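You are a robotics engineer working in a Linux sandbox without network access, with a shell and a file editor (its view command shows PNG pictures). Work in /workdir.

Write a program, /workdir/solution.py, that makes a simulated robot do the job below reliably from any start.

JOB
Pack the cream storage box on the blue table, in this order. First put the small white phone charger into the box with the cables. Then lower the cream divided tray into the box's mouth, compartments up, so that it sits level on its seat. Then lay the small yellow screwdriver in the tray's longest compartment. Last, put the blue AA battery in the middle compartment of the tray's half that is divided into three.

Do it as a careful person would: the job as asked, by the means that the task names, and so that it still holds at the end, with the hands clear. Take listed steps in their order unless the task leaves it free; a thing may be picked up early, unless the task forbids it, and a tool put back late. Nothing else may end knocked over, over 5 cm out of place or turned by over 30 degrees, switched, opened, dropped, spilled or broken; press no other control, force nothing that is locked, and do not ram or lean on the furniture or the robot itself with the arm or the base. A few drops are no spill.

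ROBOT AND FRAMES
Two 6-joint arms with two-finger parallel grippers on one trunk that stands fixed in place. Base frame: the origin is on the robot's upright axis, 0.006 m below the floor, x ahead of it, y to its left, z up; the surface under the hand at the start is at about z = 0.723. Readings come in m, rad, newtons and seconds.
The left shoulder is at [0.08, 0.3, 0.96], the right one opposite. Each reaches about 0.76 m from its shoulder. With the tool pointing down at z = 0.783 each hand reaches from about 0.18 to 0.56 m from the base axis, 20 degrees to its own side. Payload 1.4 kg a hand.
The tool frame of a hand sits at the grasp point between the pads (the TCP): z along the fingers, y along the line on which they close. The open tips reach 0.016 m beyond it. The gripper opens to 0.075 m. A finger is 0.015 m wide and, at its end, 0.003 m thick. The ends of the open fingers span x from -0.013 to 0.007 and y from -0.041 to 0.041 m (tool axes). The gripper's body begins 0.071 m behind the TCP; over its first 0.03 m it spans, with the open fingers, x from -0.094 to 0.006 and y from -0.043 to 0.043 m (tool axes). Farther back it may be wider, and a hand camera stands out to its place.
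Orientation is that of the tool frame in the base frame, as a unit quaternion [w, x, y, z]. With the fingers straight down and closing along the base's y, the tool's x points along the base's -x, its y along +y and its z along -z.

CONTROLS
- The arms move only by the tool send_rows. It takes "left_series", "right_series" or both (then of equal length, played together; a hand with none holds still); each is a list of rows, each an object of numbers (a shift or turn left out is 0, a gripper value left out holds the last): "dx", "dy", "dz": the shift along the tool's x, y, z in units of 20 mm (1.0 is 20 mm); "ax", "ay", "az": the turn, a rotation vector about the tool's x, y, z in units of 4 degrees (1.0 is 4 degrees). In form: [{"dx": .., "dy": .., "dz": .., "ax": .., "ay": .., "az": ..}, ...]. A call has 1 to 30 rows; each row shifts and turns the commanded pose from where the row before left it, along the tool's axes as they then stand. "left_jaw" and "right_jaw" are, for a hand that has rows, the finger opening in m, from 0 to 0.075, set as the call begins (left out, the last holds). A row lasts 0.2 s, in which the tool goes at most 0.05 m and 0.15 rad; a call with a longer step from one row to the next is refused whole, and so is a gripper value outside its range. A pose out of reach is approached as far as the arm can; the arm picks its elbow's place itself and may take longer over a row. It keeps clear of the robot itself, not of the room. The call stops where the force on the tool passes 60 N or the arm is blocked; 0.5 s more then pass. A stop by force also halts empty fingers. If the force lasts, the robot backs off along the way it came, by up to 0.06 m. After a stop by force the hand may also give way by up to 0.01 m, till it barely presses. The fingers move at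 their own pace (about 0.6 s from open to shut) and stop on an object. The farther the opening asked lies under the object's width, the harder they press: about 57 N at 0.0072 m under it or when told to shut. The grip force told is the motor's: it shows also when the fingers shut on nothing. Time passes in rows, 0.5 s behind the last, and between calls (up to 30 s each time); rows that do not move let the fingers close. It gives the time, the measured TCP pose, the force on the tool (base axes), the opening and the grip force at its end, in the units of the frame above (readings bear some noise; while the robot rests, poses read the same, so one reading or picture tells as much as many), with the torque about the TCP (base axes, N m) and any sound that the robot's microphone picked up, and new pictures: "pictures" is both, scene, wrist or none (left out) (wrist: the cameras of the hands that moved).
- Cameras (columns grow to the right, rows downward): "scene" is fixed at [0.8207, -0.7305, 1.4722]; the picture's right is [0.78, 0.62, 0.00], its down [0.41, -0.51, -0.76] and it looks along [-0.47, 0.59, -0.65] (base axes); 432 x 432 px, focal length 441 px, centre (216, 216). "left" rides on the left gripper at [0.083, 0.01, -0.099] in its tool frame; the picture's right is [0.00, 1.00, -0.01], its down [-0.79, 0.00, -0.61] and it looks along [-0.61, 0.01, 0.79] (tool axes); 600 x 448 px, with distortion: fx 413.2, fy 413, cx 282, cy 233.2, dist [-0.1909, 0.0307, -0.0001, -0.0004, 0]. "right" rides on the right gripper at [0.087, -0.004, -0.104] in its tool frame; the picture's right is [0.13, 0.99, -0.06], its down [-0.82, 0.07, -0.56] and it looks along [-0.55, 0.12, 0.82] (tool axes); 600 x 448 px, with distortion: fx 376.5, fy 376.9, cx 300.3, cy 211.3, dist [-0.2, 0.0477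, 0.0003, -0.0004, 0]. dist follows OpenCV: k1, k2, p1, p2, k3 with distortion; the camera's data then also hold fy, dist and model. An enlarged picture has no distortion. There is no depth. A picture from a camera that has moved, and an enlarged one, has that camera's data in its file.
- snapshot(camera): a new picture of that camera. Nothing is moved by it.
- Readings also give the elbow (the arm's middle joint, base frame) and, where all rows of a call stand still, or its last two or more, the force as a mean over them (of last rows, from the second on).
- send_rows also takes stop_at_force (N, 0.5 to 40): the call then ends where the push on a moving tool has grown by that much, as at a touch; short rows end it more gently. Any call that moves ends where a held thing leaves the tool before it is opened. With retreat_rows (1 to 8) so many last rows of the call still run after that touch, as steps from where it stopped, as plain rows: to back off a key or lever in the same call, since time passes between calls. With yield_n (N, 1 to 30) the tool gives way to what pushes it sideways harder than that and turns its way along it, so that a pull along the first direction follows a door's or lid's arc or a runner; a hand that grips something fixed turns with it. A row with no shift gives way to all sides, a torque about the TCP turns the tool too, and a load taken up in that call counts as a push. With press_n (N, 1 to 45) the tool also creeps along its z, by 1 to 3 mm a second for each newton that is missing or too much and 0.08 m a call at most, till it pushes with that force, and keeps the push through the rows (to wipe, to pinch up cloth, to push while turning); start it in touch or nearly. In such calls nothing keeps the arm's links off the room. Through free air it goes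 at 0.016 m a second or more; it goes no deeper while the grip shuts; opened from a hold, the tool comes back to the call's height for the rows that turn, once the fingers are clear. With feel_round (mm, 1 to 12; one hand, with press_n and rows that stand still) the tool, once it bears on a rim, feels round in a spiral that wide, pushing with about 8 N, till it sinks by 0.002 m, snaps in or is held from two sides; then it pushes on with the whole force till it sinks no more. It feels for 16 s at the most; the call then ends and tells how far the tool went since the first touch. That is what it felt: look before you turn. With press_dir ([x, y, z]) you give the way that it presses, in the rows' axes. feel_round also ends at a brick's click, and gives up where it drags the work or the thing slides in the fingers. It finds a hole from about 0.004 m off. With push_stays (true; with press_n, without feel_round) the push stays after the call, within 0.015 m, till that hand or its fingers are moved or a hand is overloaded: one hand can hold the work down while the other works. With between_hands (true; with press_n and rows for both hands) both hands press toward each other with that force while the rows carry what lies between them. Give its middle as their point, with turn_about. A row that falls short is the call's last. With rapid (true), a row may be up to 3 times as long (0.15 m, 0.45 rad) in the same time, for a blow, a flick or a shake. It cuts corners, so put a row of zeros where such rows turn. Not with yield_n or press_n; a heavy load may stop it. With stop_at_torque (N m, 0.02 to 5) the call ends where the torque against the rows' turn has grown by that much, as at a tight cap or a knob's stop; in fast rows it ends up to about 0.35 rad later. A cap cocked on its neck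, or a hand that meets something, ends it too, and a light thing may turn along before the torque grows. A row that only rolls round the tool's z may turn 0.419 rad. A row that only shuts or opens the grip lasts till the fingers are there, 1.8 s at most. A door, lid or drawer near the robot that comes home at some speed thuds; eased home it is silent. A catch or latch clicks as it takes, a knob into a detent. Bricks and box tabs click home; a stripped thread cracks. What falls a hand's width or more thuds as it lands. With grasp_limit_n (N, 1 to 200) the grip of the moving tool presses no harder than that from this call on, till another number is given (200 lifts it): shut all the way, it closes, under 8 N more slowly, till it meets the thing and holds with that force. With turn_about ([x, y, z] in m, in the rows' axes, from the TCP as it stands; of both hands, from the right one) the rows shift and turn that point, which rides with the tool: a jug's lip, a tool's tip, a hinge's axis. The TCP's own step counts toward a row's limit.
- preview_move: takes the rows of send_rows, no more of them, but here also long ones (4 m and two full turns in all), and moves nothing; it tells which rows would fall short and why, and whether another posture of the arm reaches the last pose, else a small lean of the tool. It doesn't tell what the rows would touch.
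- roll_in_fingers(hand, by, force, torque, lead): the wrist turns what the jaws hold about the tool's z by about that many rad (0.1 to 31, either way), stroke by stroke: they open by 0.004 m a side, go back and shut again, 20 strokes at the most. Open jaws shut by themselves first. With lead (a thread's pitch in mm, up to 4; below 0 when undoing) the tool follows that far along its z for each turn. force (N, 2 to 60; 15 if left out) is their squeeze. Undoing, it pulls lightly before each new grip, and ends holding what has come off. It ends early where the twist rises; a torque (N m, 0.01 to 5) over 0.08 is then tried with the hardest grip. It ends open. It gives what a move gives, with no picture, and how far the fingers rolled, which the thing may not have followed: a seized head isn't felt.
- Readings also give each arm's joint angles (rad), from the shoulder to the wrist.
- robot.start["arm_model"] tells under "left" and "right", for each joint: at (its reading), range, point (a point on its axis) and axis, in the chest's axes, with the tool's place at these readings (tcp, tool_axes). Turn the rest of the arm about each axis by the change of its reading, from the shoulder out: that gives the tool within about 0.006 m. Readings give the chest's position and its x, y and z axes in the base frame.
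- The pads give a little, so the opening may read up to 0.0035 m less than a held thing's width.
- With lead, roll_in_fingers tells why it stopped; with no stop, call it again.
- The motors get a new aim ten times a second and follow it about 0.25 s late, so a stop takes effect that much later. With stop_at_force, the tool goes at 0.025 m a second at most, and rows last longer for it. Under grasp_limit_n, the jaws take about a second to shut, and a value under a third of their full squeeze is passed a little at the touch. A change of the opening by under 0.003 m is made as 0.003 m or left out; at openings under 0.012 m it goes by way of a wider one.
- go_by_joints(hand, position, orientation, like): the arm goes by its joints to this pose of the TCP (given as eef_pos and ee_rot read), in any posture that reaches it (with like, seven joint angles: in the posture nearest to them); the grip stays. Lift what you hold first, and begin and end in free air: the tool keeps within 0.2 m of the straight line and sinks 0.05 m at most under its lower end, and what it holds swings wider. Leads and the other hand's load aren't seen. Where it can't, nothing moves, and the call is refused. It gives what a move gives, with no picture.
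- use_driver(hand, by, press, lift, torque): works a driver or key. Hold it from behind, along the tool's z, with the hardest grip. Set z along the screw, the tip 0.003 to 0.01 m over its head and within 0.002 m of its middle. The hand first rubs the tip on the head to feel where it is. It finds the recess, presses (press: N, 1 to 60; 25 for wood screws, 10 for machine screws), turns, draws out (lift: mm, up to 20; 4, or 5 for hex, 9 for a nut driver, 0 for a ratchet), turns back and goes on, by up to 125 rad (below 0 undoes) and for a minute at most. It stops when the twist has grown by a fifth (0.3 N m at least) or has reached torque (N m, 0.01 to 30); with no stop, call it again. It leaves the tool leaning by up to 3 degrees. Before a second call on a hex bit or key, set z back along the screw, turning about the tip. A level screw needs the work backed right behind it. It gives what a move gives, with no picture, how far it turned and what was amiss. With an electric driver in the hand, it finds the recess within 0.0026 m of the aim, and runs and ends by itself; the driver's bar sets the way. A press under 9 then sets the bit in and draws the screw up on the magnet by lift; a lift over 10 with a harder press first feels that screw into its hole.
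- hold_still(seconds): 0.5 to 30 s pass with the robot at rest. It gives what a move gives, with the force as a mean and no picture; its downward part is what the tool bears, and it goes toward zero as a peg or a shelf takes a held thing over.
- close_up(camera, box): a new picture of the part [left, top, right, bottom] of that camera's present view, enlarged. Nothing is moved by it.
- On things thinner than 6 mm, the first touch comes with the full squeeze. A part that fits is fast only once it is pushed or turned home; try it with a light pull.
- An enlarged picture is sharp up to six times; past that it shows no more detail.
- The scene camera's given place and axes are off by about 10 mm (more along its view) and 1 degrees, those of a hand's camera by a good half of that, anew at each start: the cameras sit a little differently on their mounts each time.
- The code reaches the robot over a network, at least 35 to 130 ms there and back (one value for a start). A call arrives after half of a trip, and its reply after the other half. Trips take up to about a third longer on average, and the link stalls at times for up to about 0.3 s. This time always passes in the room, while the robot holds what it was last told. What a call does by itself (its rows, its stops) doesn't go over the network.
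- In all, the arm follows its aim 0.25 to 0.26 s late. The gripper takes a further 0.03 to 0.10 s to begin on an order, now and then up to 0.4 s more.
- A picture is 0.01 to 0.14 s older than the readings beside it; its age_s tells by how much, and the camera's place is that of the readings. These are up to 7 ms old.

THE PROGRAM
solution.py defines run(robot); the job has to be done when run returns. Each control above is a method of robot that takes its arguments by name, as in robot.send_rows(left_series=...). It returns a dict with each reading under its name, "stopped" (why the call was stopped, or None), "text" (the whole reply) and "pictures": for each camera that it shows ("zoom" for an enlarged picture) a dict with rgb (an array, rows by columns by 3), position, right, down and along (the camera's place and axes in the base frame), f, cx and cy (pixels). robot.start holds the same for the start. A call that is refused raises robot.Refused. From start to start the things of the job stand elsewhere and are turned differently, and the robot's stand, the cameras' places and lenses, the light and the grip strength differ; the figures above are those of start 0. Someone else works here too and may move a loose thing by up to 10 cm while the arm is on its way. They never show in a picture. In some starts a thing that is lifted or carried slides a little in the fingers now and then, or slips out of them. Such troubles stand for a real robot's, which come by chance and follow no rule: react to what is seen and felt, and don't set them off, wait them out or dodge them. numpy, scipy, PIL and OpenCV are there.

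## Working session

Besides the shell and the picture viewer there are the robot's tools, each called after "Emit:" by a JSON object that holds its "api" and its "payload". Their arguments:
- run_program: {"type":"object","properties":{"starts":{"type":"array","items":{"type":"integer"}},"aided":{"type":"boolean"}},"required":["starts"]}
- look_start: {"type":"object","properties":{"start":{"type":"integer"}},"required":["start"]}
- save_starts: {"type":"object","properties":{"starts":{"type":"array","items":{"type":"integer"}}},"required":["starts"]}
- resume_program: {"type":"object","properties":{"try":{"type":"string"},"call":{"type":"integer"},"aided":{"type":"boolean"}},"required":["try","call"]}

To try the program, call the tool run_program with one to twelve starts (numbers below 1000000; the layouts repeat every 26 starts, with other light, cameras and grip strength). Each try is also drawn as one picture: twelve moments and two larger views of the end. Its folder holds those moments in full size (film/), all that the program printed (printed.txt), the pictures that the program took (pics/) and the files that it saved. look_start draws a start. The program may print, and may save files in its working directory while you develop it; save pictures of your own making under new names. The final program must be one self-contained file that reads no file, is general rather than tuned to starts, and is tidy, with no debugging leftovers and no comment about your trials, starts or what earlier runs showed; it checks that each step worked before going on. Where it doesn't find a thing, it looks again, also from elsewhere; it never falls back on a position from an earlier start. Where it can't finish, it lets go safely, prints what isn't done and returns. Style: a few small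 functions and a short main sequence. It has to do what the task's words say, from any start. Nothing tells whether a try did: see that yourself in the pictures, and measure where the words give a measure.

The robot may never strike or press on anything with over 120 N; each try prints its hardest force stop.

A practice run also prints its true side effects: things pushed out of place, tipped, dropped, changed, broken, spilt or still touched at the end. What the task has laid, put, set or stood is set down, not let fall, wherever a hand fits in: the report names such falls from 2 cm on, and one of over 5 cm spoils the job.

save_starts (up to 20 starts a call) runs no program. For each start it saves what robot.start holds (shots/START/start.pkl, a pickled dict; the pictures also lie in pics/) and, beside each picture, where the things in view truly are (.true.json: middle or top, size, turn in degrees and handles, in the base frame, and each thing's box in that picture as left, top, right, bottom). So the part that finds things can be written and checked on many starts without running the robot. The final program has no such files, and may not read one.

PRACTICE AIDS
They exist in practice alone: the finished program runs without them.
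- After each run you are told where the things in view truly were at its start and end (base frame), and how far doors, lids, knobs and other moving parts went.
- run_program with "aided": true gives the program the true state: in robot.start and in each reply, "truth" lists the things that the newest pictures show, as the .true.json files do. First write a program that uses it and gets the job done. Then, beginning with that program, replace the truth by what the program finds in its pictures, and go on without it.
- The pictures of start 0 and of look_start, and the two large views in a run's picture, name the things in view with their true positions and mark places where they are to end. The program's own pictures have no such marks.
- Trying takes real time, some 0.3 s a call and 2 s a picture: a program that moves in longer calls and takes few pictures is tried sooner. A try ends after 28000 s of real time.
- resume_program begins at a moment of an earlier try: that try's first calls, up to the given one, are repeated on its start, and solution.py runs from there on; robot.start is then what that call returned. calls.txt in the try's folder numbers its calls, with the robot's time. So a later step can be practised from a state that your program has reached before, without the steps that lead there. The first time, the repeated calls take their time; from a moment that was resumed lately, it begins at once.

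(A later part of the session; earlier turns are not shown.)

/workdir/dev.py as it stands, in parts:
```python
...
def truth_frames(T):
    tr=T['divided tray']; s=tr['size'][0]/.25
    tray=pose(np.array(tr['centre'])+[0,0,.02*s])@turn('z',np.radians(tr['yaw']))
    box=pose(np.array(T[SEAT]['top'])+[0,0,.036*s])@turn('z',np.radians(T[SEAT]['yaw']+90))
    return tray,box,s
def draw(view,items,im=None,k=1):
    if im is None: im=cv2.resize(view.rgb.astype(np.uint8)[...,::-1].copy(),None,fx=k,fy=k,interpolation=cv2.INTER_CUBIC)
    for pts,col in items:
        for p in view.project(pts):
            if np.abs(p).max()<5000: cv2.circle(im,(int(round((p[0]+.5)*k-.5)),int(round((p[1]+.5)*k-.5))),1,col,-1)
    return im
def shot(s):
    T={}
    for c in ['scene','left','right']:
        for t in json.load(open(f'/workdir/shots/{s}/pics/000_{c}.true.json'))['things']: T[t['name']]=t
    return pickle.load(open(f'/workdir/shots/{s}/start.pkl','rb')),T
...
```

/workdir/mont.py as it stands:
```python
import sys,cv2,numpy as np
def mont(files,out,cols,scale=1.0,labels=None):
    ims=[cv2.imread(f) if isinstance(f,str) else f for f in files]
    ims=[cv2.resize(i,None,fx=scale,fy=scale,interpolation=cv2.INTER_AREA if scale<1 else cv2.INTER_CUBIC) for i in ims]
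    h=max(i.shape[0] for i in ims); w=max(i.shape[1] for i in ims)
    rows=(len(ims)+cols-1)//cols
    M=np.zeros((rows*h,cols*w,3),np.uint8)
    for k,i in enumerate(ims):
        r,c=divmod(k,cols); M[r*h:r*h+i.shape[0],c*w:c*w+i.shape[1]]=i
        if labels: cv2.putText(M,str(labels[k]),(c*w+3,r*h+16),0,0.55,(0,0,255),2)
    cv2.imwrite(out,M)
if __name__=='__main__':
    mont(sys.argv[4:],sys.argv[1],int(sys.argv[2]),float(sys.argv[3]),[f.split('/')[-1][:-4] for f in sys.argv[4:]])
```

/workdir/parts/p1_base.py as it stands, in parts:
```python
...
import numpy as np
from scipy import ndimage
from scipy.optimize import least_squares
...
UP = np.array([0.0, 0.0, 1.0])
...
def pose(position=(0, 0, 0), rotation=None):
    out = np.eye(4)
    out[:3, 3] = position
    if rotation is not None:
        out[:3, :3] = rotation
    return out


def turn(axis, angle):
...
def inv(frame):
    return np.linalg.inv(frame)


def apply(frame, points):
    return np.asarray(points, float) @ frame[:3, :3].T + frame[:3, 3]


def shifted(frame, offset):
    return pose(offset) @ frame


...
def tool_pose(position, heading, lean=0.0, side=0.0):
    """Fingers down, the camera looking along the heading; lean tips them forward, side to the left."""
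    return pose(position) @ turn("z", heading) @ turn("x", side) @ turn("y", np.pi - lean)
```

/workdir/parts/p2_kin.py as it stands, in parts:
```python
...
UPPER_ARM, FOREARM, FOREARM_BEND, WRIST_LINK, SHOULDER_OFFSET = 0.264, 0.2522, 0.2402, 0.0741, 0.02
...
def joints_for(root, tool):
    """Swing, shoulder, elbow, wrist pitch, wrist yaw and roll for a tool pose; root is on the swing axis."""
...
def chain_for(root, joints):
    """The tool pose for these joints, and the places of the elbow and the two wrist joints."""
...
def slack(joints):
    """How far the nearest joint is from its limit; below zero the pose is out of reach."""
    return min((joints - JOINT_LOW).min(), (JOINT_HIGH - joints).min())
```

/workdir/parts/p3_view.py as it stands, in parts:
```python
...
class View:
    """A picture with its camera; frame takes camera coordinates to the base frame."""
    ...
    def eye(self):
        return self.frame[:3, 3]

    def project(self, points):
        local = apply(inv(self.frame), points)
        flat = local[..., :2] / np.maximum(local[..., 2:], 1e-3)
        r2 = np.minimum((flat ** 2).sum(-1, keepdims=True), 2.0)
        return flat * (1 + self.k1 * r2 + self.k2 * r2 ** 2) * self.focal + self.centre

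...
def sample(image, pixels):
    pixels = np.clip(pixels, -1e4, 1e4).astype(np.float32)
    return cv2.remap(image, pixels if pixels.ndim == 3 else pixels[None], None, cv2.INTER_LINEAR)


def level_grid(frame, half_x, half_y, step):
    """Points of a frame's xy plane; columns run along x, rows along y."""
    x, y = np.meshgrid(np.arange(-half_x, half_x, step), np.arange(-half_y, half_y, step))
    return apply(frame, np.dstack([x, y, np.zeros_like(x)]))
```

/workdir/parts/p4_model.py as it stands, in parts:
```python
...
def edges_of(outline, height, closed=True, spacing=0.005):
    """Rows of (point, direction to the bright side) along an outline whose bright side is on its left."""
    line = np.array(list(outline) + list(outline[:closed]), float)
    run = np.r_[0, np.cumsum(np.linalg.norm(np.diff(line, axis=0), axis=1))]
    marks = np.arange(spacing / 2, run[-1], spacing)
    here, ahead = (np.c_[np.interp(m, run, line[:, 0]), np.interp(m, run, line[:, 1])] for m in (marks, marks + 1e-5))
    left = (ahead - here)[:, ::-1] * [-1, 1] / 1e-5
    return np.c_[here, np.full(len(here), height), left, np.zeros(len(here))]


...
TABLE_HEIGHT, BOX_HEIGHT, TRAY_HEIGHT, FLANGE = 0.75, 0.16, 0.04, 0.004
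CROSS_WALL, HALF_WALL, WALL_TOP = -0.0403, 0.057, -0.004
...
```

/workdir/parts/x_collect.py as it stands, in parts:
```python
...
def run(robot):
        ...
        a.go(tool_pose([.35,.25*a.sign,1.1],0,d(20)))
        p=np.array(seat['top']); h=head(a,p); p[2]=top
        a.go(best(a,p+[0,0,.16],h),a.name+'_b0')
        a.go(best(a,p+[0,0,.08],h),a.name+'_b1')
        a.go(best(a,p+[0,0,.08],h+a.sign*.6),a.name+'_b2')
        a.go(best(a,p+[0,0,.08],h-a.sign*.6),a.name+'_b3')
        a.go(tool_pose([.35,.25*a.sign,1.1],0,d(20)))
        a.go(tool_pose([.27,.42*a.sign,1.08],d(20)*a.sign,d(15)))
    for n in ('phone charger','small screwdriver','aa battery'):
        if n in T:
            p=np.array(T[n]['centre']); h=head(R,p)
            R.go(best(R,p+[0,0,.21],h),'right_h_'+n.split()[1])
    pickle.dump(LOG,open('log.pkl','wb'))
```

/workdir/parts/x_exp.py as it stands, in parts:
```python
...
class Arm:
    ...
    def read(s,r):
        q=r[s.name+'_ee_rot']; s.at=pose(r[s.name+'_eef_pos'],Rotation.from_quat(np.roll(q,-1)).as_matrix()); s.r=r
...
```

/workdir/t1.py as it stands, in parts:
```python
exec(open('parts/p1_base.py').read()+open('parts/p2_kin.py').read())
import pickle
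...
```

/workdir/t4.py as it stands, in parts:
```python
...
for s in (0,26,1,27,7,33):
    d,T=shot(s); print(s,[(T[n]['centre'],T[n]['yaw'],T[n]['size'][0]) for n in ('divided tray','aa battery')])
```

View /workdir/v/a.png

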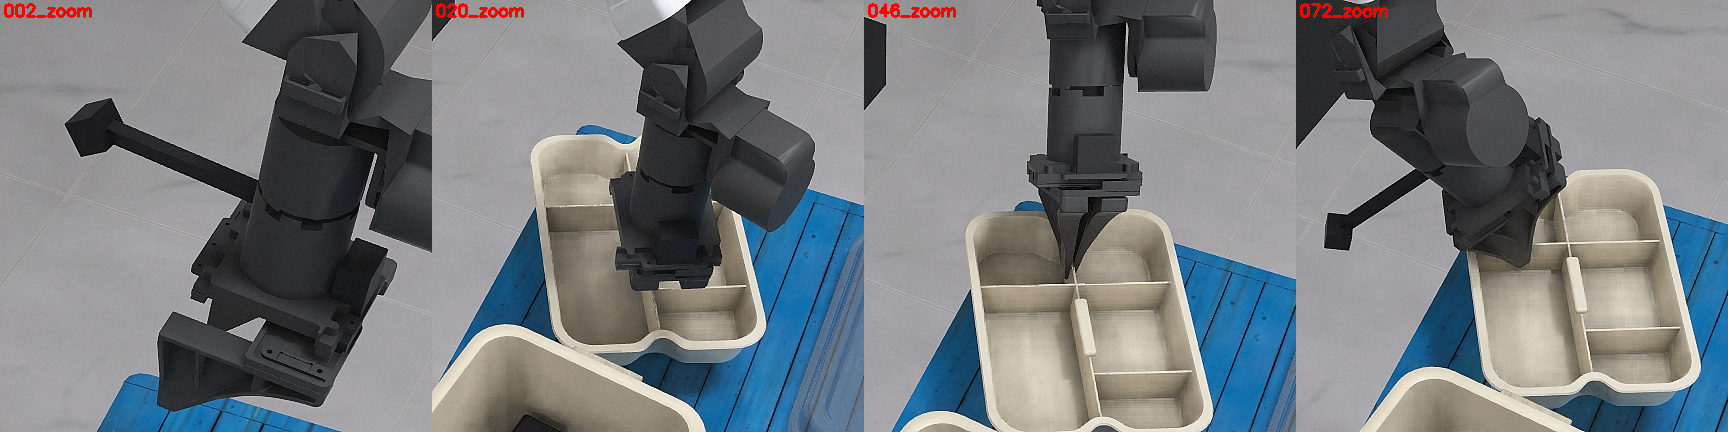

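```bash
cd /workdir
cat > parts/p5_room.py <<'E'

# ---------------------------------------------------------------- free space

def outline_distance(points, half_x, half_y, radius):
    x, y = np.abs(points[:, 0]) - half_x + radius, np.abs(points[:, 1]) - half_y + radius
    return corner_distance(x, y) - radius


def corner_distance(a, b):
    """Signed distance to the region where both a and b are below zero."""
    return np.hypot(np.maximum(a, 0), np.maximum(b, 0)) + np.minimum(np.maximum(a, b), 0)


def box_distance(local):
    taper = 0.09 * np.maximum(-local[:, 2], 0)
    inner = outline_distance(local, 0.121 - taper, 0.085 - taper, 0.024)
    wall = corner_distance(np.abs(inner - 0.002) - 0.002, local[:, 2])
    lip = np.maximum(-inner, outline_distance(local, 0.142, 0.096, 0.045))
    return np.minimum(wall, corner_distance(lip, np.abs(local[:, 2] + 0.009) - 0.009))


def tray_distance(local):
    x, y, z = local.T
    taper = 0.3 * np.clip(-z, 0, TRAY_HEIGHT)
    inner = outline_distance(local, 0.117 - taper - 0.014 * np.exp(-(y / 0.016) ** 2), 0.082 - taper, 0.026)
    walls = np.minimum(np.minimum(np.abs(y), np.abs(x - CROSS_WALL)), np.hypot(x - HALF_WALL, np.minimum(y, 0)))
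    handle = corner_distance(np.abs(x - 0.01) - 0.03, np.hypot(y, z + 0.003) - 0.0055)
    return np.min([corner_distance(np.abs(inner - 0.004) - 0.004, z), handle,
                   corner_distance(np.maximum(walls - 0.001, inner), z - WALL_TOP)], axis=0)


class Room:
    """What is known of the workplace."""

    def __init__(self):
        self.scale, self.table, self.box, self.tray = 1.0, TABLE_HEIGHT, None, None

    def distance(self, points):
        """From each point to the robot's shoulder plate or the walls of the box and tray, whichever is nearest."""
        nearest = corner_distance(points[:, 0] - 0.125, points[:, 2] - 0.9)
        for frame, measure in ((self.box, box_distance), (self.tray, tray_distance)):
            if frame is not None:
                nearest = np.minimum(nearest, measure(apply(inv(frame), points) / self.scale) * self.scale)
        return nearest


def hand_balls(opening):
    """The hand as rows of x, y, z and radius in the tool frame: the fingers, and the rest."""
    profile = [(0.016, -0.005, 0.003), (0.004, -0.011, 0.005), (-0.008, -0.018, 0.008), (-0.02, -0.028, 0.012),
               (-0.03, -0.039, 0.016), (-0.04, -0.05, 0.02), (-0.05, -0.065, 0.024), (-0.064, -0.085, 0.028)]
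    fingers = [(x, side * (opening / 2 + thick), z, 0) for z, back, thick in profile for side in (-1, 1)
               for x in np.linspace(back, 0.005, 2 + int(-back / 0.015))]
    body = [(x, y, -0.081, 0.01) for x in np.linspace(-0.086, -0.002, 5) for y in np.linspace(-0.037, 0.037, 4)]
    body += [(-0.044, 0, z, 0.036) for z in (-0.115, -0.14, -0.17)] + [(-0.08, 0, -0.11, 0.02)]
    body += [(x, 0, -0.108, 0.011) for x in (0.01, 0.03, 0.05, 0.07)] + [(0.089, 0, -0.109, 0.021)]
    return np.array(fingers), np.array(body)

E
cat > t5.py <<'E'
from dev import *
d=np.radians
RL,RR=np.array([.06,.3,.96]),np.array([.06,-.3,.96])
def gap(room,root,T,w,HB={}):
    j=joints_for(root,T)
    if slack(j)<0: return -1
    if w not in HB: HB[w]=hand_balls(w)
    f,b=HB[w]; _,pl=chain_for(root,j)
    u=(pl[2]-pl[1])/WRIST_LINK; fw=np.cross(u,[-np.sin(j[0]),np.cos(j[0]),0])
    B=np.r_[apply(T,b[:,:3]),[pl[2]+.06*fw,pl[1],(pl[0]+pl[1])/2]]; r=np.r_[b[:,3],.04,.045,.04]
    return min(room.distance(apply(T,f[:,:3])).min(),(np.minimum(room.distance(B),B[:,2]-room.table)-r).min())
for st in map(int,sys.argv[1:]) if sys.argv[1:] else range(26):
    _,T=shot(st); tray,box,s=truth_frames(T)
    A=Room();A.scale=s;A.table=tray[2,3]-.04*s;A.box=box;A.tray=tray
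    out=[]
    spots=[(x,0,h) for x in(-.075,-.065,-.005,.01,.025,.078) for h in (0,180)]+[(CROSS_WALL,y,h) for y in(-.045,-.03,.03,.045) for h in(90,-90)]+[(HALF_WALL,y,h) for y in(.03,.045) for h in(90,-90)]
    po=[]
    for flip in (0,1):
      B=Room();B.__dict__.update(A.__dict__);B.tray=box@pose([0,0,FLANGE*s])@turn('z',np.pi*flip)
      for x,y,h in spots:
        for lean in (0,10,-10,20,-20,30,35,40,45,50):
            G=tool_pose(np.array([x,y,-.016])*s,d(h),d(lean))
            if gap(B,RL,B.tray@G,.024)>.002 and slack(joints_for(RL,shifted(B.tray@G,[0,0,.055])))>0:
                po.append((abs(lean),x,y,h))
                if gap(A,RL,tray@G,.03)>.002 and slack(joints_for(RL,shifted(tray@G,[0,0,.05])))>0: out.append((abs(lean),lean,x,y,h,flip)); break
    line=f'{st} tray {sorted(out)[0][1:] if out else ("NO",sorted(po)[:1])} n={len(out)}'
    for n in ('phone charger','small screwdriver','aa battery'):
        t=T[n]; p=np.array(t['centre']); a=d(t['yaw'])
        p[:2]-=np.array([np.cos(a),np.sin(a)])*{'p':.008,'s':.018,'a':0}[n[0]]; p[2]=A.table+.003
        C=sorted(itertools.product((0,180),(0,15,-15,30,-30),(0,10,-10,20,-20,30,40),(0,10,-10,20,-20,30,-30)),key=lambda c:abs(c[1])+abs(c[2])*.5+abs(c[3])*1.2)
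        best=next((c[1:] for c in C if gap(A,RR,tool_pose(p,a+d(c[0]+c[1]),d(c[2]),d(c[3]))@pose([0,0,-.014]),.04)>.006),None)
        line+=f' | {n[0]} {best}'
    # charger: lowest tcp
    for spot in ([0,0],None):
        res=None
        for depth in (.08,.07,.06,.05,.04,.03,.02,.01,0):
            for xy in [spot] if spot else [q for q in itertools.product((-.08,-.04,0,.04,.08),(-.04,0,.04))]:
                p=apply(box,np.array([*xy,-depth])*s); az=np.arctan2(p[1]+.3,p[0]-.06)
                res=next(((depth,xy,h,l,sd) for l in(0,10,-10,20,-20,30) for sd in (0,10,-10,20,-20,30,-30,40,-40) for h in range(-110,111,20) if gap(A,RR,tool_pose(p,az+d(h),d(l),d(sd)),.036)>.006),None)
                if res: break
            if res: break
        line+=f' | in {res}'
        if res and res[0]>=.06: break
    for nm,cx,cy,hs in (('long',.033,-.039,(0,20,-20)),('mid',.008,.04,(0,30,-30,60,-60,90))):
        line+=' | '+nm
        for flip in (0,1):
            B.tray=box@pose([0,0,FLANGE*s])@turn('z',np.pi*flip)
            C=sorted(itertools.product((0,.012,.024),(0,.015,-.015),(0,.015,-.015),(0,180),hs,(0,15,-15,30,40),(0,15,-15,30,-30,45,-45)),key=lambda c:c[0]*5000+abs(c[1])*600+abs(c[2])*600+abs(c[5])+abs(c[6])*.7)
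            best=next(((c[0],c[5],c[6]) for c in C if gap(B,RR,B.tray@tool_pose(np.array([cx+c[1],cy+c[2],-.033+c[0]])*s,d(c[3]+c[4]),d(c[5]),d(c[6]))@pose([0,0,-.013]),.022)>.003),None)
            line+=f' {best}'
    print(line.replace(', ',','),flush=True)
E
(timeout 570 python3 t5.py $(seq 0 12) > v/o1.txt & timeout 570 python3 t5.py $(seq 13 25) > v/o2.txt; wait); cat v/o1.txt v/o2.txt
```

```text
0 tray (20,0.057,0.045,-90,1) n=4 | p (0,0,0) | s (0,0,0) | a (0,0,0) | in (0.08,[0,0],-110,0,0) | long (0,0,0) (0,0,0) | mid (0,0,0) (0,0,0)
1 tray (-10,-0.005,0,0,1) n=22 | p (0,0,0) | s (0,0,0) | a (0,0,10) | in (0.08,[0,0],30,0,0) | long (0,0,0) (0,15,0) | mid (0,0,0) (0,0,0)
2 tray (20,0.057,0.03,-90,1) n=6 | p (0,0,0) | s (0,30,0) | a (0,10,0) | in (0.08,[0,0],-110,0,10) | long (0,0,15) (0.012,0,30) | mid (0,30,15) (0,0,15)
3 tray (20,0.057,0.03,-90,0) n=7 | p (0,0,0) | s (0,10,0) | a (0,0,0) | in (0.08,[0,0],-110,0,0) | long (0,30,0) (0,0,0) | mid (0,0,0) (0,0,15)
4 tray (0,-0.075,0,0,1) n=18 | p (0,20,0) | s (0,0,0) | a (0,0,0) | in (0.08,[0,0],-110,0,0) | long (0,0,0) (0,0,0) | mid (0,0,0) (0,0,0)
5 tray (20,0.057,0.045,-90,0) n=4 | p (0,0,0) | s (0,-20,0) | a (0,0,0) | in (0.08,[0,0],-110,0,10) | long (0,-15,15) (0,0,0) | mid (0,0,15) (0,-15,15)
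6 tray (-10,0.078,0,0,0) n=10 | p (0,20,0) | s (0,0,0) | a (0,0,0) | in (0.08,[0,0],-110,0,0) | long (0,0,0) (0,0,0) | mid (0,0,0) (0,0,0)
7 tray (40,-0.0403,-0.045,90,1) n=2 | p (0,-10,0) | s (0,10,0) | a (0,0,10) | in None | in (0.04,(-0.08,-0.04),50,30,-40) | long None (0,30,-30) | mid (0.012,40,30) None
8 tray (20,-0.0403,-0.045,90,1) n=4 | p (0,0,0) | s (0,0,0) | a (0,10,0) | in (0.08,[0,0],-110,0,0) | long (0,-15,15) (0,0,0) | mid (0,0,0) (0,0,15)
9 tray (-10,0.078,0,0,0) n=9 | p (0,0,0) | s (0,30,0) | a (0,10,0) | in (0.08,[0,0],-110,0,0) | long (0,0,0) (0,0,0) | mid (0,0,0) (0,0,0)
10 tray (10,0.057,0.045,-90,1) n=5 | p (0,0,0) | s (0,0,0) | a (0,0,0) | in (0.08,[0,0],-110,0,10) | long (0,0,0) (0,30,0) | mid (0,0,15) (0,0,0)
11 tray (30,-0.0403,-0.045,90,1) n=6 | p (0,10,10) | s (0,30,0) | a (0,0,0) | in (0.08,[0,0],-110,0,0) | long (0,0,15) (0,0,0) | mid (0,0,0) (0,30,0)
12 tray (40,-0.0403,-0.045,90,1) n=2 | p (0,20,0) | s (0,0,30) | a (0,30,0) | in (0.08,[0,0],-110,0,10) | long (0.012,0,30) (0,0,15) | mid (0,0,15) (0,30,15)
13 tray (0,-0.075,0,0,1) n=27 | p (0,0,0) | s (0,10,0) | a (0,0,0) | in (0.08,[0,0],-110,0,10) | long (0,30,0) (0,0,0) | mid (0,0,0) (0,0,15)
14 tray (0,-0.075,0,180,1) n=14 | p (0,0,0) | s (0,0,0) | a (0,0,0) | in (0.08,[0,0],-110,0,0) | long (0,30,0) (0,0,0) | mid (0,0,0) (0,0,15)
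15 tray (10,-0.0403,-0.045,90,1) n=8 | p (0,0,0) | s (0,0,0) | a (0,0,0) | in (0.08,[0,0],-110,0,0) | long (0,0,0) (0,0,0) | mid (0,0,0) (0,0,0)
16 tray (10,-0.065,0,0,1) n=13 | p (0,0,0) | s (0,-20,0) | a (0,0,0) | in (0.08,[0,0],-110,0,0) | long (0,0,0) (0,0,0) | mid (0,0,0) (0,0,0)
17 tray (30,0.057,0.03,-90,1) n=6 | p (0,0,0) | s (0,0,0) | a (0,0,0) | in (0.08,[0,0],-110,0,0) | long (0,0,0) (0,0,0) | mid (0,0,0) (0,0,0)
18 tray (30,-0.075,0,0,0) n=6 | p (0,10,0) | s (0,0,0) | a (0,0,0) | in (0.08,[0,0],-110,0,0) | long (0,0,0) (0,0,15) | mid (0,0,15) (0,0,0)
19 tray (20,-0.0403,0.03,-90,1) n=14 | p (0,0,0) | s (0,20,0) | a (0,0,0) | in (0.08,[0,0],-50,10,0) | long (0,15,0) (0,15,0) | mid (0,0,0) (0,0,-15)
20 tray (-10,0.078,0,0,1) n=9 | p (0,0,10) | s (0,10,0) | a (0,0,0) | in (0.08,[0,0],-110,0,0) | long (0,0,0) (0,15,0) | mid (0,0,0) (0,0,0)
21 tray (0,-0.075,0,180,1) n=18 | p (0,40,0) | s (0,0,0) | a (0,0,0) | in (0.08,[0,0],-110,0,0) | long (0,30,0) (0,0,0) | mid (0,0,0) (0,0,15)
22 tray (-10,-0.0403,-0.045,-90,0) n=15 | p (0,0,0) | s (0,0,0) | a (0,0,0) | in (0.08,[0,0],-50,0,0) | long (0,0,0) (0,0,0) | mid (0,0,0) (0,0,0)
23 tray (30,-0.075,0,0,1) n=2 | p (0,0,0) | s (0,10,0) | a (0,-10,0) | in (0.08,[0,0],-90,0,0) | long (0,0,0) (0,0,0) | mid (0,0,0) (0,0,0)
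24 tray (10,-0.0403,-0.045,90,0) n=13 | p (0,0,0) | s (0,0,0) | a (0,0,0) | in (0.08,[0,0],-110,0,0) | long (0,0,0) (0,15,0) | mid (0,0,0) (0,0,0)
25 tray (30,0.057,0.03,-90,0) n=6 | p (0,0,0) | s (0,0,0) | a (0,0,0) | in (0.08,[0,0],-110,0,0) | long (0,0,0) (0,0,0) | mid (0,0,0) (0,0,0)
```

```bash
cd /workdir
python3 - <<'E'
s=open('parts/p1_base.py').read()
s=s[:s.index('# ------')]+'''# ---------------------------------------------------------------- poses (4 x 4 matrices, singly or in stacks)

def pose(position=(0, 0, 0), rotation=np.eye(3)):
    out = np.zeros(np.broadcast_shapes(np.shape(position)[:-1], np.shape(rotation)[:-2]) + (4, 4))
    out[..., :3, :3], out[..., :3, 3], out[..., 3, 3] = rotation, position, 1
    return out


def turn(axis, angle):
    i, j = {"x": (1, 2), "y": (2, 0), "z": (0, 1)}[axis]
    out = pose(np.zeros(np.shape(angle) + (3,)))
    out[..., i, i] = out[..., j, j] = np.cos(angle)
    out[..., j, i], out[..., i, j] = np.sin(angle), -np.sin(angle)
    return out


def vector(*parts):
    return np.stack(np.broadcast_arrays(*parts), -1).astype(float)


def twist(step):
    return pose(step[:3], Rotation.from_rotvec(step[3:]).as_matrix())


def rotvec(frame):
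    return Rotation.from_matrix(frame[..., :3, :3]).as_rotvec()


def apply(frame, points):
    moved = np.asarray(points, float) @ np.swapaxes(frame[..., :3, :3], -1, -2)
    return moved + (frame[..., :3, 3] if np.ndim(points) == 1 else frame[..., None, :3, 3])


def shifted(frame, offset):
    return pose(offset) @ frame


def yaw_of(frame):
    return np.arctan2(frame[..., 1, 0], frame[..., 0, 0])


def tilt_of(frame):
    return np.arccos(np.clip(frame[..., 2, 2], -1, 1))


def wrap(angle, period=2 * np.pi):
    return (angle + period / 2) % period - period / 2


def tool_pose(position, heading, lean=0.0, side=0.0):
    """Fingers down, the camera looking along the heading; lean tips them forward, side to the left."""
    return pose(position) @ turn("z", heading) @ turn("x", side) @ turn("y", np.pi - lean)


def shortfall(value, wanted):
    return np.maximum(wanted - value, 0)


def best_of(cost, low, high, count=2500):
    """Minimises a cost of rows of parameters by sampling ever closer round the best rows."""
    random = np.random.default_rng(0)
    pool = random.uniform(low, high, (count, len(low)))
    for spread in (0.12, 0.08, 0.05, 0.03, 0.015, 0.008):
        elite = pool[np.argsort(cost(*pool.T))[:max(count // 100, 4)]]
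        near = np.repeat(elite, 20, axis=0)
        pool = np.r_[elite, np.clip(near + random.normal(0, spread, near.shape) * np.subtract(high, low), low, high)]
    costs = cost(*pool.T)
    return pool[costs.argmin()], costs.min()

'''
s=s.replace('from scipy import ndimage','from numpy.linalg import inv, norm\nfrom scipy import ndimage')
open('parts/p1_base.py','w').write(s)
s=open('parts/p4_model.py').read().replace('np.linalg.norm','norm')
s+='''
def search_edges(view, model, centre, extent, scale, yaws):
    """The level frames round a centre in which the model best matches the picture's edges."""
    step, border = 0.003 * scale, 56
    pixels = view.project(level_grid(pose(centre), extent + border * step, extent + border * step, step))
    tone, usable = sample(view.tone, pixels), cv2.erode(sample(view.usable, pixels), np.ones((3, 3)))
    slope = cv2.Sobel(tone, -1, 1, 0) + 1j * cv2.Sobel(tone, -1, 0, 1)
    strength = np.tanh(np.abs(slope) / 0.6) ** 2
    maps = [cv2.dilate(strength * np.cos(np.angle(slope) - way).clip(0) ** 6, np.ones((3, 3))) * usable
            + 0.35 * (1 - usable) for way in np.float32(np.arange(16) * np.pi / 8)]
    size, guesses = len(tone) - 2 * border, []
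    for yaw in yaws:
        cells = np.rint(apply(turn("z", yaw), model[::3, :3] * scale)[:, :2] / step).astype(int) + border
        ways = np.rint((np.arctan2(model[::3, 4], model[::3, 3]) + yaw) * 8 / np.pi).astype(int) % 16
        score = sum(maps[way][y:y + size, x:x + size] for (x, y), way in zip(cells, ways))
        _, best, _, cell = cv2.minMaxLoc(cv2.blur(score, (3, 3)))
        guesses.append((best, pose(centre + np.r_[np.array(cell) * step - extent, 0]) @ turn("z", yaw), scale))
    return sorted(guesses, key=lambda guess: -guess[0])[:4]

'''
open('parts/p4_model.py','w').write(s)
s=open('parts/p5_room.py').read().replace('[:, 0]','[..., 0]').replace('[:, 1]','[..., 1]').replace('[:, 2]','[..., 2]').replace('x, y, z = local.T','x, y, z = np.moveaxis(local, -1, 0)')
open('parts/p5_room.py','w').write(s)
E
cat > parts/p2_kin.py <<'E'

# ---------------------------------------------------------------- arm kinematics

UPPER_ARM, FOREARM, FOREARM_BEND, WRIST_LINK, SHOULDER_OFFSET = 0.264, 0.2522, 0.2402, 0.0741, 0.02
WRIST_IN_TOOL = np.array([-0.0443, 0.0, -0.166])
JOINT_LOW = np.array([-2.4, -1.2, 0.36, -1.515, -1.5, -2.04])
JOINT_HIGH = np.array([2.4, 2.0, 2.8, 1.515, 1.5, 2.04])


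def joints_for(root, tool):
    """Swing, shoulder, elbow, wrist pitch, wrist yaw and roll; past full stretch the elbow leaves its range."""
    x, y, z = np.moveaxis(apply(tool, WRIST_IN_TOOL) - root, -1, 0)
    swing = np.arctan2(y, x)
    local = turn("z", -swing) @ tool
    lean, side = np.arctan2(local[..., 0, 2], -local[..., 2, 2]), np.arcsin(np.clip(local[..., 1, 2], -1, 1))
    roll = yaw_of(turn("y", -np.pi) @ turn("x", -side) @ turn("y", lean) @ local)
    out, rise = np.hypot(x, y) - SHOULDER_OFFSET - WRIST_LINK * np.sin(lean), z + WRIST_LINK * np.cos(lean)
    cosine = (out ** 2 + rise ** 2 - UPPER_ARM ** 2 - FOREARM ** 2) / (2 * UPPER_ARM * FOREARM)
    bend = np.arccos(np.clip(cosine, -1, 1)) - 2 * shortfall(1, cosine)
    shoulder = np.arctan2(out, rise) - np.arctan2(FOREARM * np.sin(bend), UPPER_ARM + FOREARM * np.cos(bend))
    elbow = bend + FOREARM_BEND
    return vector(swing, shoulder, elbow, np.pi - lean - shoulder - elbow, side, roll)


def chain_for(root, joints):
    """The tool pose for these joints, and the places of the forearm's middle and the two wrist motors."""
    swing, shoulder, elbow, pitch, side, roll = np.moveaxis(joints, -1, 0)
    upper = pose(root) @ turn("z", swing) @ pose([SHOULDER_OFFSET, 0, 0]) @ turn("y", shoulder)
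    fore = upper @ pose(UPPER_ARM * UP) @ turn("y", elbow - FOREARM_BEND) @ pose(FOREARM * UP)
    wrist = fore @ turn("y", pitch + FOREARM_BEND) @ pose(WRIST_LINK * UP)
    places = np.stack([apply(fore, -FOREARM / 2 * UP), fore[..., :3, 3], apply(wrist, [-0.06, 0, 0])], -2)
    return wrist @ turn("x", -side) @ turn("z", roll) @ pose(-WRIST_IN_TOOL), places


def within_limits(joints):
    """The nearest joints that the arm can take; an overstretched arm keeps its direction."""
    excess = shortfall(joints[..., 2:3], JOINT_LOW[2])
    return np.clip(joints + excess * [0, -0.49, 1, -0.51, 0, 0], JOINT_LOW, JOINT_HIGH)


def strain(joints):
    """A cost that is small near a joint's limit and large past it."""
    slack = np.minimum(joints - JOINT_LOW, JOINT_HIGH - joints) * [1, 1, 0.3, 1, 1, 1]
    return (60 * shortfall(slack, 0.13) ** 2 + 200 * shortfall(slack, 0.01)).sum(-1)

E
cat > parts/p4b_things.py <<'E'

# ---------------------------------------------------------------- small things, found by colour and shape

def hue_of(rgb):
    return cv2.cvtColor(rgb / np.float32(255), cv2.COLOR_RGB2HSV).transpose(2, 0, 1)


def is_white(hue, saturation, value, table):
    return (saturation < 0.5 * table[1]) & (value > 0.45 * table[2])


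def is_yellow(hue, saturation, value, table):
    return (hue > 36) & (hue < 75) & (saturation > 0.5) & (value > 0.25)


def is_deep_blue(hue, saturation, value, table):
    return (hue > table[0] + 9) & (hue < 275) & (saturation > 0.35) & (value > 0.15)


class Thing:
    """A body with its long axis along x, and thin metal parts (the tail) at its +x end."""

    def __init__(self, name, colour, size, squareness, tail):
        self.name, self.colour, self.tail = name, colour, np.array(tail, float)
        self.length, self.width, self.height = size
        angles = np.arange(16) * np.pi / 8
        ring = np.c_[np.cos(angles), np.sin(angles)]
        ring = np.sign(ring) * np.abs(ring) ** (1 / squareness) * size[1:] / 2
        self.body = np.array([(end * self.length / 2, y, z) for end in (-1, 1) for y, z in ring])
        self.points = np.r_[self.body[::2], self.tail]


CHARGER = Thing("charger", is_white, (0.032, 0.026, 0.022), 3,
                [(x, y, 0) for x in np.linspace(0.021, 0.032, 4) for y in (-0.0095, 0.0095)])
SCREWDRIVER = Thing("screwdriver", is_yellow, (0.046, 0.0115, 0.0115), 1,
                    [(x, 0, 0) for x in np.linspace(0.03, 0.071, 8)])
BATTERY = Thing("battery", is_deep_blue, (0.040, 0.014, 0.014), 1,
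                [(x, y, 0.003) for x in (0.024, 0.028) for y in (-0.003, 0.003)])
WAYS = np.c_[np.cos(np.arange(24) * np.pi / 12), np.sin(np.arange(24) * np.pi / 12)]


def disk(width):
    return cv2.getStructuringElement(cv2.MORPH_ELLIPSE, (width, width))


def match_outline(view, thing, outline, level, metal_at):
    """The frame in which the thing best explains a blob's outline, and the misfit that is left."""
    def seen_on_level(points):
        return (view.eye + (points - view.eye) * (level - view.eye[2]) / (points[..., 2:] - view.eye[2]))[..., :2]

    frames = pose(np.r_[outline.mean(0), level]) @ turn("z", np.radians(np.arange(0, 360, 2)))
    excess = (outline @ WAYS.T).max(0) - (seen_on_level(apply(frames, thing.body)) @ WAYS.T).max(1)
    shift = excess @ WAYS / 12
    excess -= shift @ WAYS.T
    frames = shifted(frames, np.c_[shift, np.zeros(len(shift))])
    tail = seen_on_level(apply(frames, thing.tail))
    shows = (tail @ WAYS.T - (outline @ WAYS.T).max(0)).max(-1) > 0.002
    metal = (metal_at(tail) * shows).sum(1) / (shows.sum(1) + 1)
    misfit = excess.std(1) / 0.001 + np.abs(excess.mean(1)) / 0.002 + 1.5 * (1 - metal)
    return misfit.min(), frames[misfit.argmin()]


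def find_thing(view, thing, centre, extent, floor):
    """Candidates (misfit, frame) for a thing that lies on a level floor within extent of centre, best first."""
    level, step = floor + thing.height / 2, 0.001
    grid = level_grid(pose([centre[0], centre[1], level]), extent, extent, step)
    pixels = view.project(grid)
    top, usable = sample(cv2.GaussianBlur(view.rgb, (0, 0), 0.7), pixels), sample(view.usable, pixels) > 0.99
    colours = hue_of(view.rgb).reshape(3, -1)
    blue = (np.abs(colours[0] - 205) < 25) & (colours[1] > 0.55) & (colours[2] > 0.25)
    table = np.median(colours[:, blue], axis=1) if blue.mean() > 0.03 else (208, 0.8, 0.7)
    mask = np.uint8(thing.colour(*hue_of(top), table) & usable)
    if thing is BATTERY:
        mask = cv2.morphologyEx(cv2.morphologyEx(mask, cv2.MORPH_OPEN, disk(3)), cv2.MORPH_CLOSE, disk(9))
    mask = cv2.morphologyEx(mask, cv2.MORPH_OPEN, disk(2 * int(thing.width / step / 4) + 1))
    red = np.uint8(top[..., 0])
    metal = cv2.dilate(np.clip((np.float32(red) - cv2.medianBlur(red, 31) - 10) / 40, 0, 1) * usable, disk(3))
    found = []
    for contour in cv2.findContours(mask, cv2.RETR_EXTERNAL, cv2.CHAIN_APPROX_NONE)[0]:
        if 0.4 < cv2.contourArea(cv2.convexHull(contour)) * step ** 2 / (thing.length * thing.width) < 4:
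            outline = grid[contour[:, 0, 1], contour[:, 0, 0], :2]
            found.append(match_outline(view, thing, outline, level,
                                       lambda places: sample(metal, (places - grid[0, 0, :2]) / step)))
    return sorted(found, key=lambda candidate: candidate[0])

E
cat > t6.py <<'E'
from dev import *
items=[]
for s in range(40):
    d,T=shot(s); items.append((f's{s}',d['pictures']['right'],T))
for st in (0,1,4,10):
    T=shot(st)[1]
    for tag,r in pickle.load(open(f'runs/004_start{st}/log.pkl','rb')):
        if tag.startswith(('right_s','right_h')): items.append((f'{st}{tag[5:11]}',r['pictures']['right'],T))
ims=[];lab=[];good={};false=[]
for tag,p,T in items:
    v=View(p); tz=T['divided tray']['foot_top_z'][0]
    v.usable=1-cv2.dilate(cv2.morphologyEx((v.rgb.max(2)<85).astype(np.float32)*(np.arange(448)>150)[:,None].astype(np.float32),cv2.MORPH_OPEN,np.ones((7,7))),np.ones((5,5)))
    for th,n in ((CHARGER,'phone charger'),(SCREWDRIVER,'small screwdriver'),(BATTERY,'aa battery')):
        t=T[n]; c=np.array(t['centre'])
        vis=sample(v.usable,v.project(c+np.c_[WAYS*.04,np.zeros(24)])).min()>.9
        f=find_thing(v,th,[.48,-.33],.32,tz)
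        ok=[(m,F) for m,F in f if norm(F[:2,3]-c[:2])<.06]
        false+=[(round(m,1),tag,th.name[0]) for m,F in f if norm(F[:2,3]-c[:2])>=.06 and m<4.5]
        e=np.degrees(wrap(yaw_of(ok[0][1])-np.radians(t['yaw']))) if ok else 999
        if vis:
            good.setdefault(th.name,[]).append(f'{tag}:{ok[0][0]:.1f}/{e:.0f}' if ok else f'{tag}:MISS')
            if not ok or abs(e)>10 or ok[0][0]>2.5:
                im=draw(v,[(apply(ok[0][1],th.points),(0,0,255))] if ok else [],k=2); u,w=(v.project(c)*2).astype(int)
                ims.append(im[max(w-120,0):w+120,max(u-120,0):u+120]); lab.append(tag)
for k in good: print(k,' '.join(good[k]))
print([f'{a} {b} {c}' for a,b,c in sorted(false)])
if ims: mont(ims[:21],'v/a.png',7,1,lab)
E
python3 t6.py
```

```text
battery s3:MISS s4:3.0/179 s11:4.6/174 s13:3.7/178 s14:2.9/-177 s17:2.7/177 s21:3.9/174 s24:9.0/175 s26:5.3/-176 s27:8.8/172 s29:8.4/177 s30:2.4/179 s33:1.2/175 s38:1.7/-178 0_s0:5.3/-178 0_h_cha:4.7/-178 0_h_bat:3.2/-176 1_s1:3.9/178 4_s0:3.6/179 4_h_bat:2.8/179 10_s0:0.9/176
charger s6:1.1/-178 s11:3.1/178 s13:1.5/-180 s14:2.8/-175 s17:2.5/-180 s20:2.7/-179 s32:2.4/178 s37:3.3/-180 s38:4.2/175 s39:1.8/-180 0_s0:2.6/-176 0_h_cha:2.3/-176 1_s0:2.6/177 1_h_cha:2.4/177 4_s0:2.1/180 4_h_cha:1.9/178 10_s0:2.0/178
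screwdriver s6:2.9/0 s7:MISS s9:MISS s10:1.6/-2 s13:3.8/-2 s14:1.3/6 s15:1.2/-3 s16:MISS s19:2.7/-3 s20:5.0/-1 s21:5.7/-4 s24:3.6/-3 s32:2.9/0 s33:3.5/-6 s35:MISS s36:2.4/-4 s39:3.5/-0 0_s0:3.7/-1 0_s1:2.8/-1 0_h_scr:2.6/1 0_h_bat:MISS 1_s0:5.0/-4 1_h_scr:3.9/-4 4_s0:5.0/-3 4_h_bat:3.7/-3 10_s0:2.7/-2 10_h_cha:1.9/-2
['3.2 s9 s', '3.4 s7 b', '3.5 0_h_bat c', '3.6 4_h_bat c', '3.6 4_h_scr c', '4.0 4_s1 c', '4.0 s2 b', '4.0 s32 c', '4.1 s15 c', '4.2 10_h_scr c', '4.2 1_h_bat c', '4.3 s21 c', '4.3 s38 c']
```

View /workdir/v/a.png

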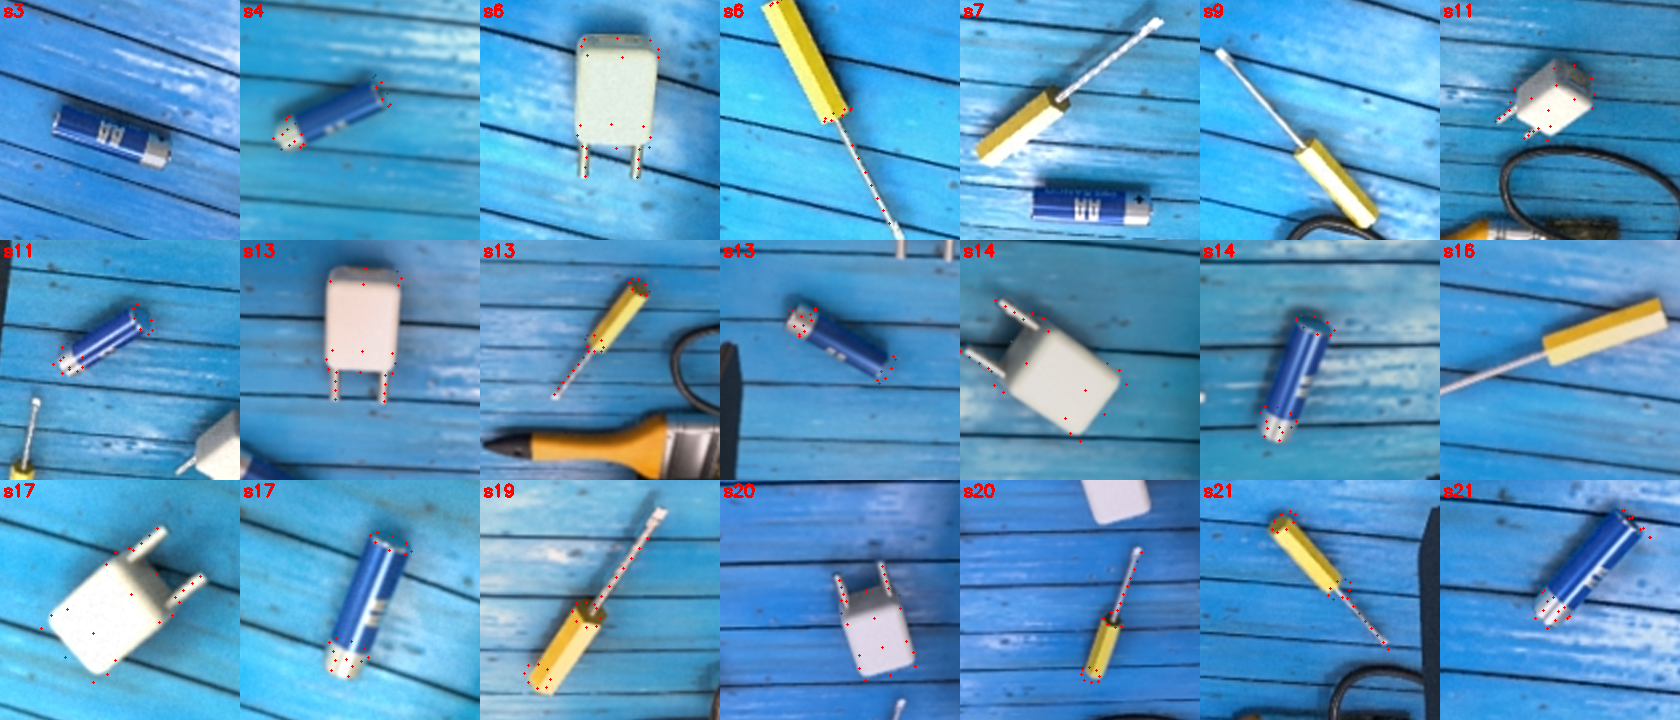

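```bash
cd /workdir; cat > parts/p4b_things.py <<'E'

# ---------------------------------------------------------------- small things, found by colour and shape

def disk(width):
    return cv2.getStructuringElement(cv2.MORPH_ELLIPSE, (width, width))


def warmth(rgb):
    """From about -0.6 for the blue table through 0 for grey to 0.7 for yellow."""
    return (rgb[..., :2].mean(-1) - rgb[..., 2]) / (rgb.max(-1) + 10)


def is_white(rgb, ground):
    return (warmth(rgb) > -0.25) & (warmth(rgb) < 0.3) & (rgb[..., 0] > 50)


def is_yellow(rgb, ground):
    return (warmth(rgb) > np.maximum(warmth(ground) + 0.13, 0.08)) & (rgb[..., 1] > 0.5 * rgb[..., 0] + 25)


def is_deep_blue(rgb, ground):
    def violet(colour):
        return (colour[..., 2] - colour[..., 1]) / (np.ptp(colour, axis=-1) + 5)

    stands_out = (violet(rgb) > violet(ground) + 0.1) & (rgb[..., 1] < 0.9 * ground[..., 1])
    return (warmth(rgb) < -0.22) & (rgb[..., 2] > 45) & (stands_out | (warmth(ground) > -0.1))


class Thing:
    """A body with its long axis along x, and thin metal parts (the tail) at its +x end."""

    def __init__(self, name, colour, least_warmth, size, squareness, tail):
        self.name, self.colour, self.least_warmth, self.tail = name, colour, least_warmth, np.array(tail, float)
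        self.length, self.width, self.height = size
        angles = np.arange(16) * np.pi / 8
        ring = np.c_[np.cos(angles), np.sin(angles)]
        ring = np.sign(ring) * np.abs(ring) ** (1 / squareness) * size[1:] / 2
        self.body = np.array([(end * self.length / 2, y, z) for end in (-1, 1) for y, z in ring])
        self.points = np.r_[self.body[::2], self.tail]


CHARGER = Thing("charger", is_white, -0.08, (0.032, 0.026, 0.022), 2.2,
                [(x, y, 0) for x in np.linspace(0.021, 0.032, 4) for y in (-0.0095, 0.0095)])
SCREWDRIVER = Thing("screwdriver", is_yellow, 0.45, (0.046, 0.0115, 0.0115), 1,
                    [(x, 0, 0) for x in np.linspace(0.03, 0.071, 8)])
BATTERY = Thing("battery", is_deep_blue, -1, (0.039, 0.014, 0.014), 1,
                [(x, y, 0.003) for x in (0.024, 0.028) for y in (-0.003, 0.003)])
WAYS = np.c_[np.cos(np.arange(24) * np.pi / 12), np.sin(np.arange(24) * np.pi / 12)]


def match_outline(view, thing, outline, level, metal_at):
    """The misfit of the thing's shape to a blob's outline, and the frame in which it is least."""
    def seen_on_level(points):
        return (view.eye + (points - view.eye) * (level - view.eye[2]) / (points[..., 2:] - view.eye[2]))[..., :2]

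    yaw, size = (grid.ravel() for grid in np.meshgrid(np.radians(np.arange(0, 360, 2)), np.arange(0.7, 1.3, 0.04)))
    frames = pose(np.r_[outline.mean(0), level]) @ turn("z", yaw)
    resize = pose(rotation=size[:, None, None] * np.eye(3))
    bounds = (outline @ WAYS.T).max(0) + 0.0005
    excess = bounds - (seen_on_level(apply(frames @ resize, thing.body)) @ WAYS.T).max(1)
    shift = excess @ WAYS / 12
    excess -= shift @ WAYS.T
    frames = shifted(frames, vector(*shift.T, 0))
    tail = seen_on_level(apply(frames @ resize, thing.tail))
    shows = (tail @ WAYS.T - bounds).max(-1) > 0.001
    metal = (metal_at(tail) * shows).sum(1) / (shows.sum(1) + 1)
    misfit = excess.std(1) / 0.001 + np.abs(excess.mean(1)) / 0.002 + ((size - 1) / 0.2) ** 2 + 2 * (1 - metal)
    return misfit.min(), frames[misfit.argmin()]


def find_thing(view, thing, centre, extent, floor):
    """Candidates (misfit, frame) for a thing that lies on a level floor within extent of centre, best first."""
    level, step = floor + thing.height / 2, 0.001
    grid = level_grid(pose([centre[0], centre[1], level]), extent, extent, step)
    pixels = view.project(grid)
    top, usable = sample(cv2.GaussianBlur(view.rgb, (0, 0), 0.7), pixels), sample(view.usable, pixels) > 0.99
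    if not usable.any():
        return []
    top[~usable] = np.median(top[usable], axis=0)
    ground = np.float32(cv2.medianBlur(np.uint8(top), 41))
    mask = cv2.morphologyEx(np.uint8(thing.colour(top, ground) & usable), cv2.MORPH_OPEN, disk(3))
    if thing is not CHARGER:
        mask = cv2.morphologyEx(mask, cv2.MORPH_CLOSE, disk(11))
    mask = cv2.morphologyEx(mask, cv2.MORPH_OPEN, disk(2 * int(thing.width / step / 4) + 1))
    metal = cv2.dilate(np.clip((top[..., 0] - ground[..., 0] - 10) / 40, 0, 1) * usable, disk(3))
    found = []
    for contour in cv2.findContours(mask, cv2.RETR_LIST, cv2.CHAIN_APPROX_NONE)[0]:
        hull = cv2.convexHull(contour)
        if 0.3 < cv2.contourArea(hull) * step ** 2 / (thing.length * thing.width) < 4:
            misfit, frame = match_outline(view, thing, grid[hull[:, 0, 1], hull[:, 0, 0], :2], level,
                                          lambda places: sample(metal, (places - grid[0, 0, :2]) / step))
            inside = cv2.fillConvexPoly(np.zeros_like(mask), hull, 1) > 0
            pale = shortfall(np.percentile(warmth(top[inside]), 75), thing.least_warmth)
            found.append((misfit + 25 * pale + 8 * shortfall(mask[inside].mean(), 0.85), frame))
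    return sorted(found, key=lambda candidate: candidate[0])

E
sed -i "s/np.radians(t\['yaw'\])))/np.radians(t['yaw']+180*(th is not SCREWDRIVER))))/; s/v.rgb.max(2)<85/(v.rgb.max(2)<95)\&(np.ptp(v.rgb,axis=2)<40)/; s/ok\[0\]\[0\]>2.5/ok[0][0]>3/" t6.py; python3 t6.py
```

```text
battery s3:MISS s4:1.3/-1 s11:2.5/-6 s13:1.9/-2 s14:1.9/3 s17:1.5/-3 s21:1.9/-2 s24:1.5/-3 s26:2.9/6 s27:4.7/-178 s29:1.4/-3 s30:1.5/-1 s33:6.2/-23 s38:3.1/-4 0_s0:8.1/0 0_h_cha:MISS 0_h_bat:7.3/0 1_s0:5.2/-10 1_s1:6.0/-10 1_h_scr:7.5/-8 4_s0:1.8/-1 4_h_bat:1.5/-3 10_s0:7.1/8
charger s6:1.8/0 s7:1.0/-2 s11:1.3/-4 s13:1.2/2 s14:0.9/5 s17:1.0/-2 s20:1.0/1 s32:3.1/-4 s37:1.4/-2 s38:4.8/-15 s39:1.2/0 0_s0:1.6/4 0_h_cha:1.4/4 1_s0:2.0/-3 1_h_cha:1.3/-3 4_s0:1.5/0 4_h_cha:1.2/-2 10_s0:0.8/-2
screwdriver s6:1.1/2 s7:1.6/-4 s9:2.7/-3 s10:0.8/-2 s13:0.7/-2 s14:0.6/6 s15:0.6/-3 s16:1.0/1 s18:0.9/-2 s19:1.1/-1 s20:1.4/1 s21:1.2/-2 s24:1.2/-3 s32:1.0/2 s33:0.6/-4 s35:2.5/-5 s36:1.3/-2 s39:1.1/-2 0_s0:1.2/1 0_s1:1.0/-1 0_h_scr:0.8/1 0_h_bat:1.6/-1 1_s0:1.5/-4 1_h_scr:1.2/-4 4_s0:1.5/-3 4_h_bat:1.2/-3 10_s0:1.1/-2 10_h_cha:0.9/-2
['2.3 s37 c', '2.4 s11 b', '2.4 s21 c', '2.5 1_s1 c', '2.6 1_h_bat s', '2.6 s27 c', '2.7 1_h_scr s', '2.7 s22 c', '2.7 s32 c', '2.7 s35 s', '2.8 0_h_bat c', '2.8 0_s0 c', '2.8 1_h_bat c', '2.8 s13 c', '2.8 s26 c', '2.9 s15 c', '2.9 s2 b', '3.0 10_s0 b', '3.0 1_s1 s', '3.0 4_h_scr b', '3.0 s20 b', '3.0 s6 c', '3.1 10_h_cha c', '3.1 4_h_bat c', '3.1 s36 c', '3.1 s4 c', '3.2 0_s1 s', '3.3 0_h_bat s', '3.3 0_s0 s', '3.3 10_h_scr s', '3.3 1_s0 s', '3.3 4_s0 b', '3.3 s30 c', '3.4 0_h_scr s', '3.4 0_s1 b', '3.4 4_h_scr c', '3.4 s8 c', '3.4 s9 s', '3.5 s2 b', '3.5 s20 b', '3.5 s38 b', '3.6 s12 b', '3.6 s17 c', '3.7 0_h_scr b', '3.8 0_h_scr b', '3.8 1_s0 b', '3.8 s17 b', '3.8 s35 b', '3.8 s8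 b', '3.9 0_h_cha s', '3.9 s11 c', '3.9 s16 c', '3.9 s19 c', '4.0 10_s0 c', '4.0 4_s1 c', '4.0 s15 b', '4.0 s22 s', '4.0 s9 b', '4.1 0_h_cha b', '4.1 0_s0 c', '4.1 1_h_bat s', '4.1 4_h_scr s', '4.1 4_s1 s', '4.1 s10 b', '4.2 4_h_bat s', '4.2 s2 b', '4.2 s4 b', '4.2 s6 b', '4.3 0_s0 b', '4.3 10_h_cha b', '4.3 s32 b', '4.3 s33 c', '4.3 s4 s', '4.4 s10 s', '4.4 s22 c', '4.4 s3 s', '4.5 0_h_cha b', '4.5 s18 b', '4.5 s38 c', '4.5 s9 b']
```

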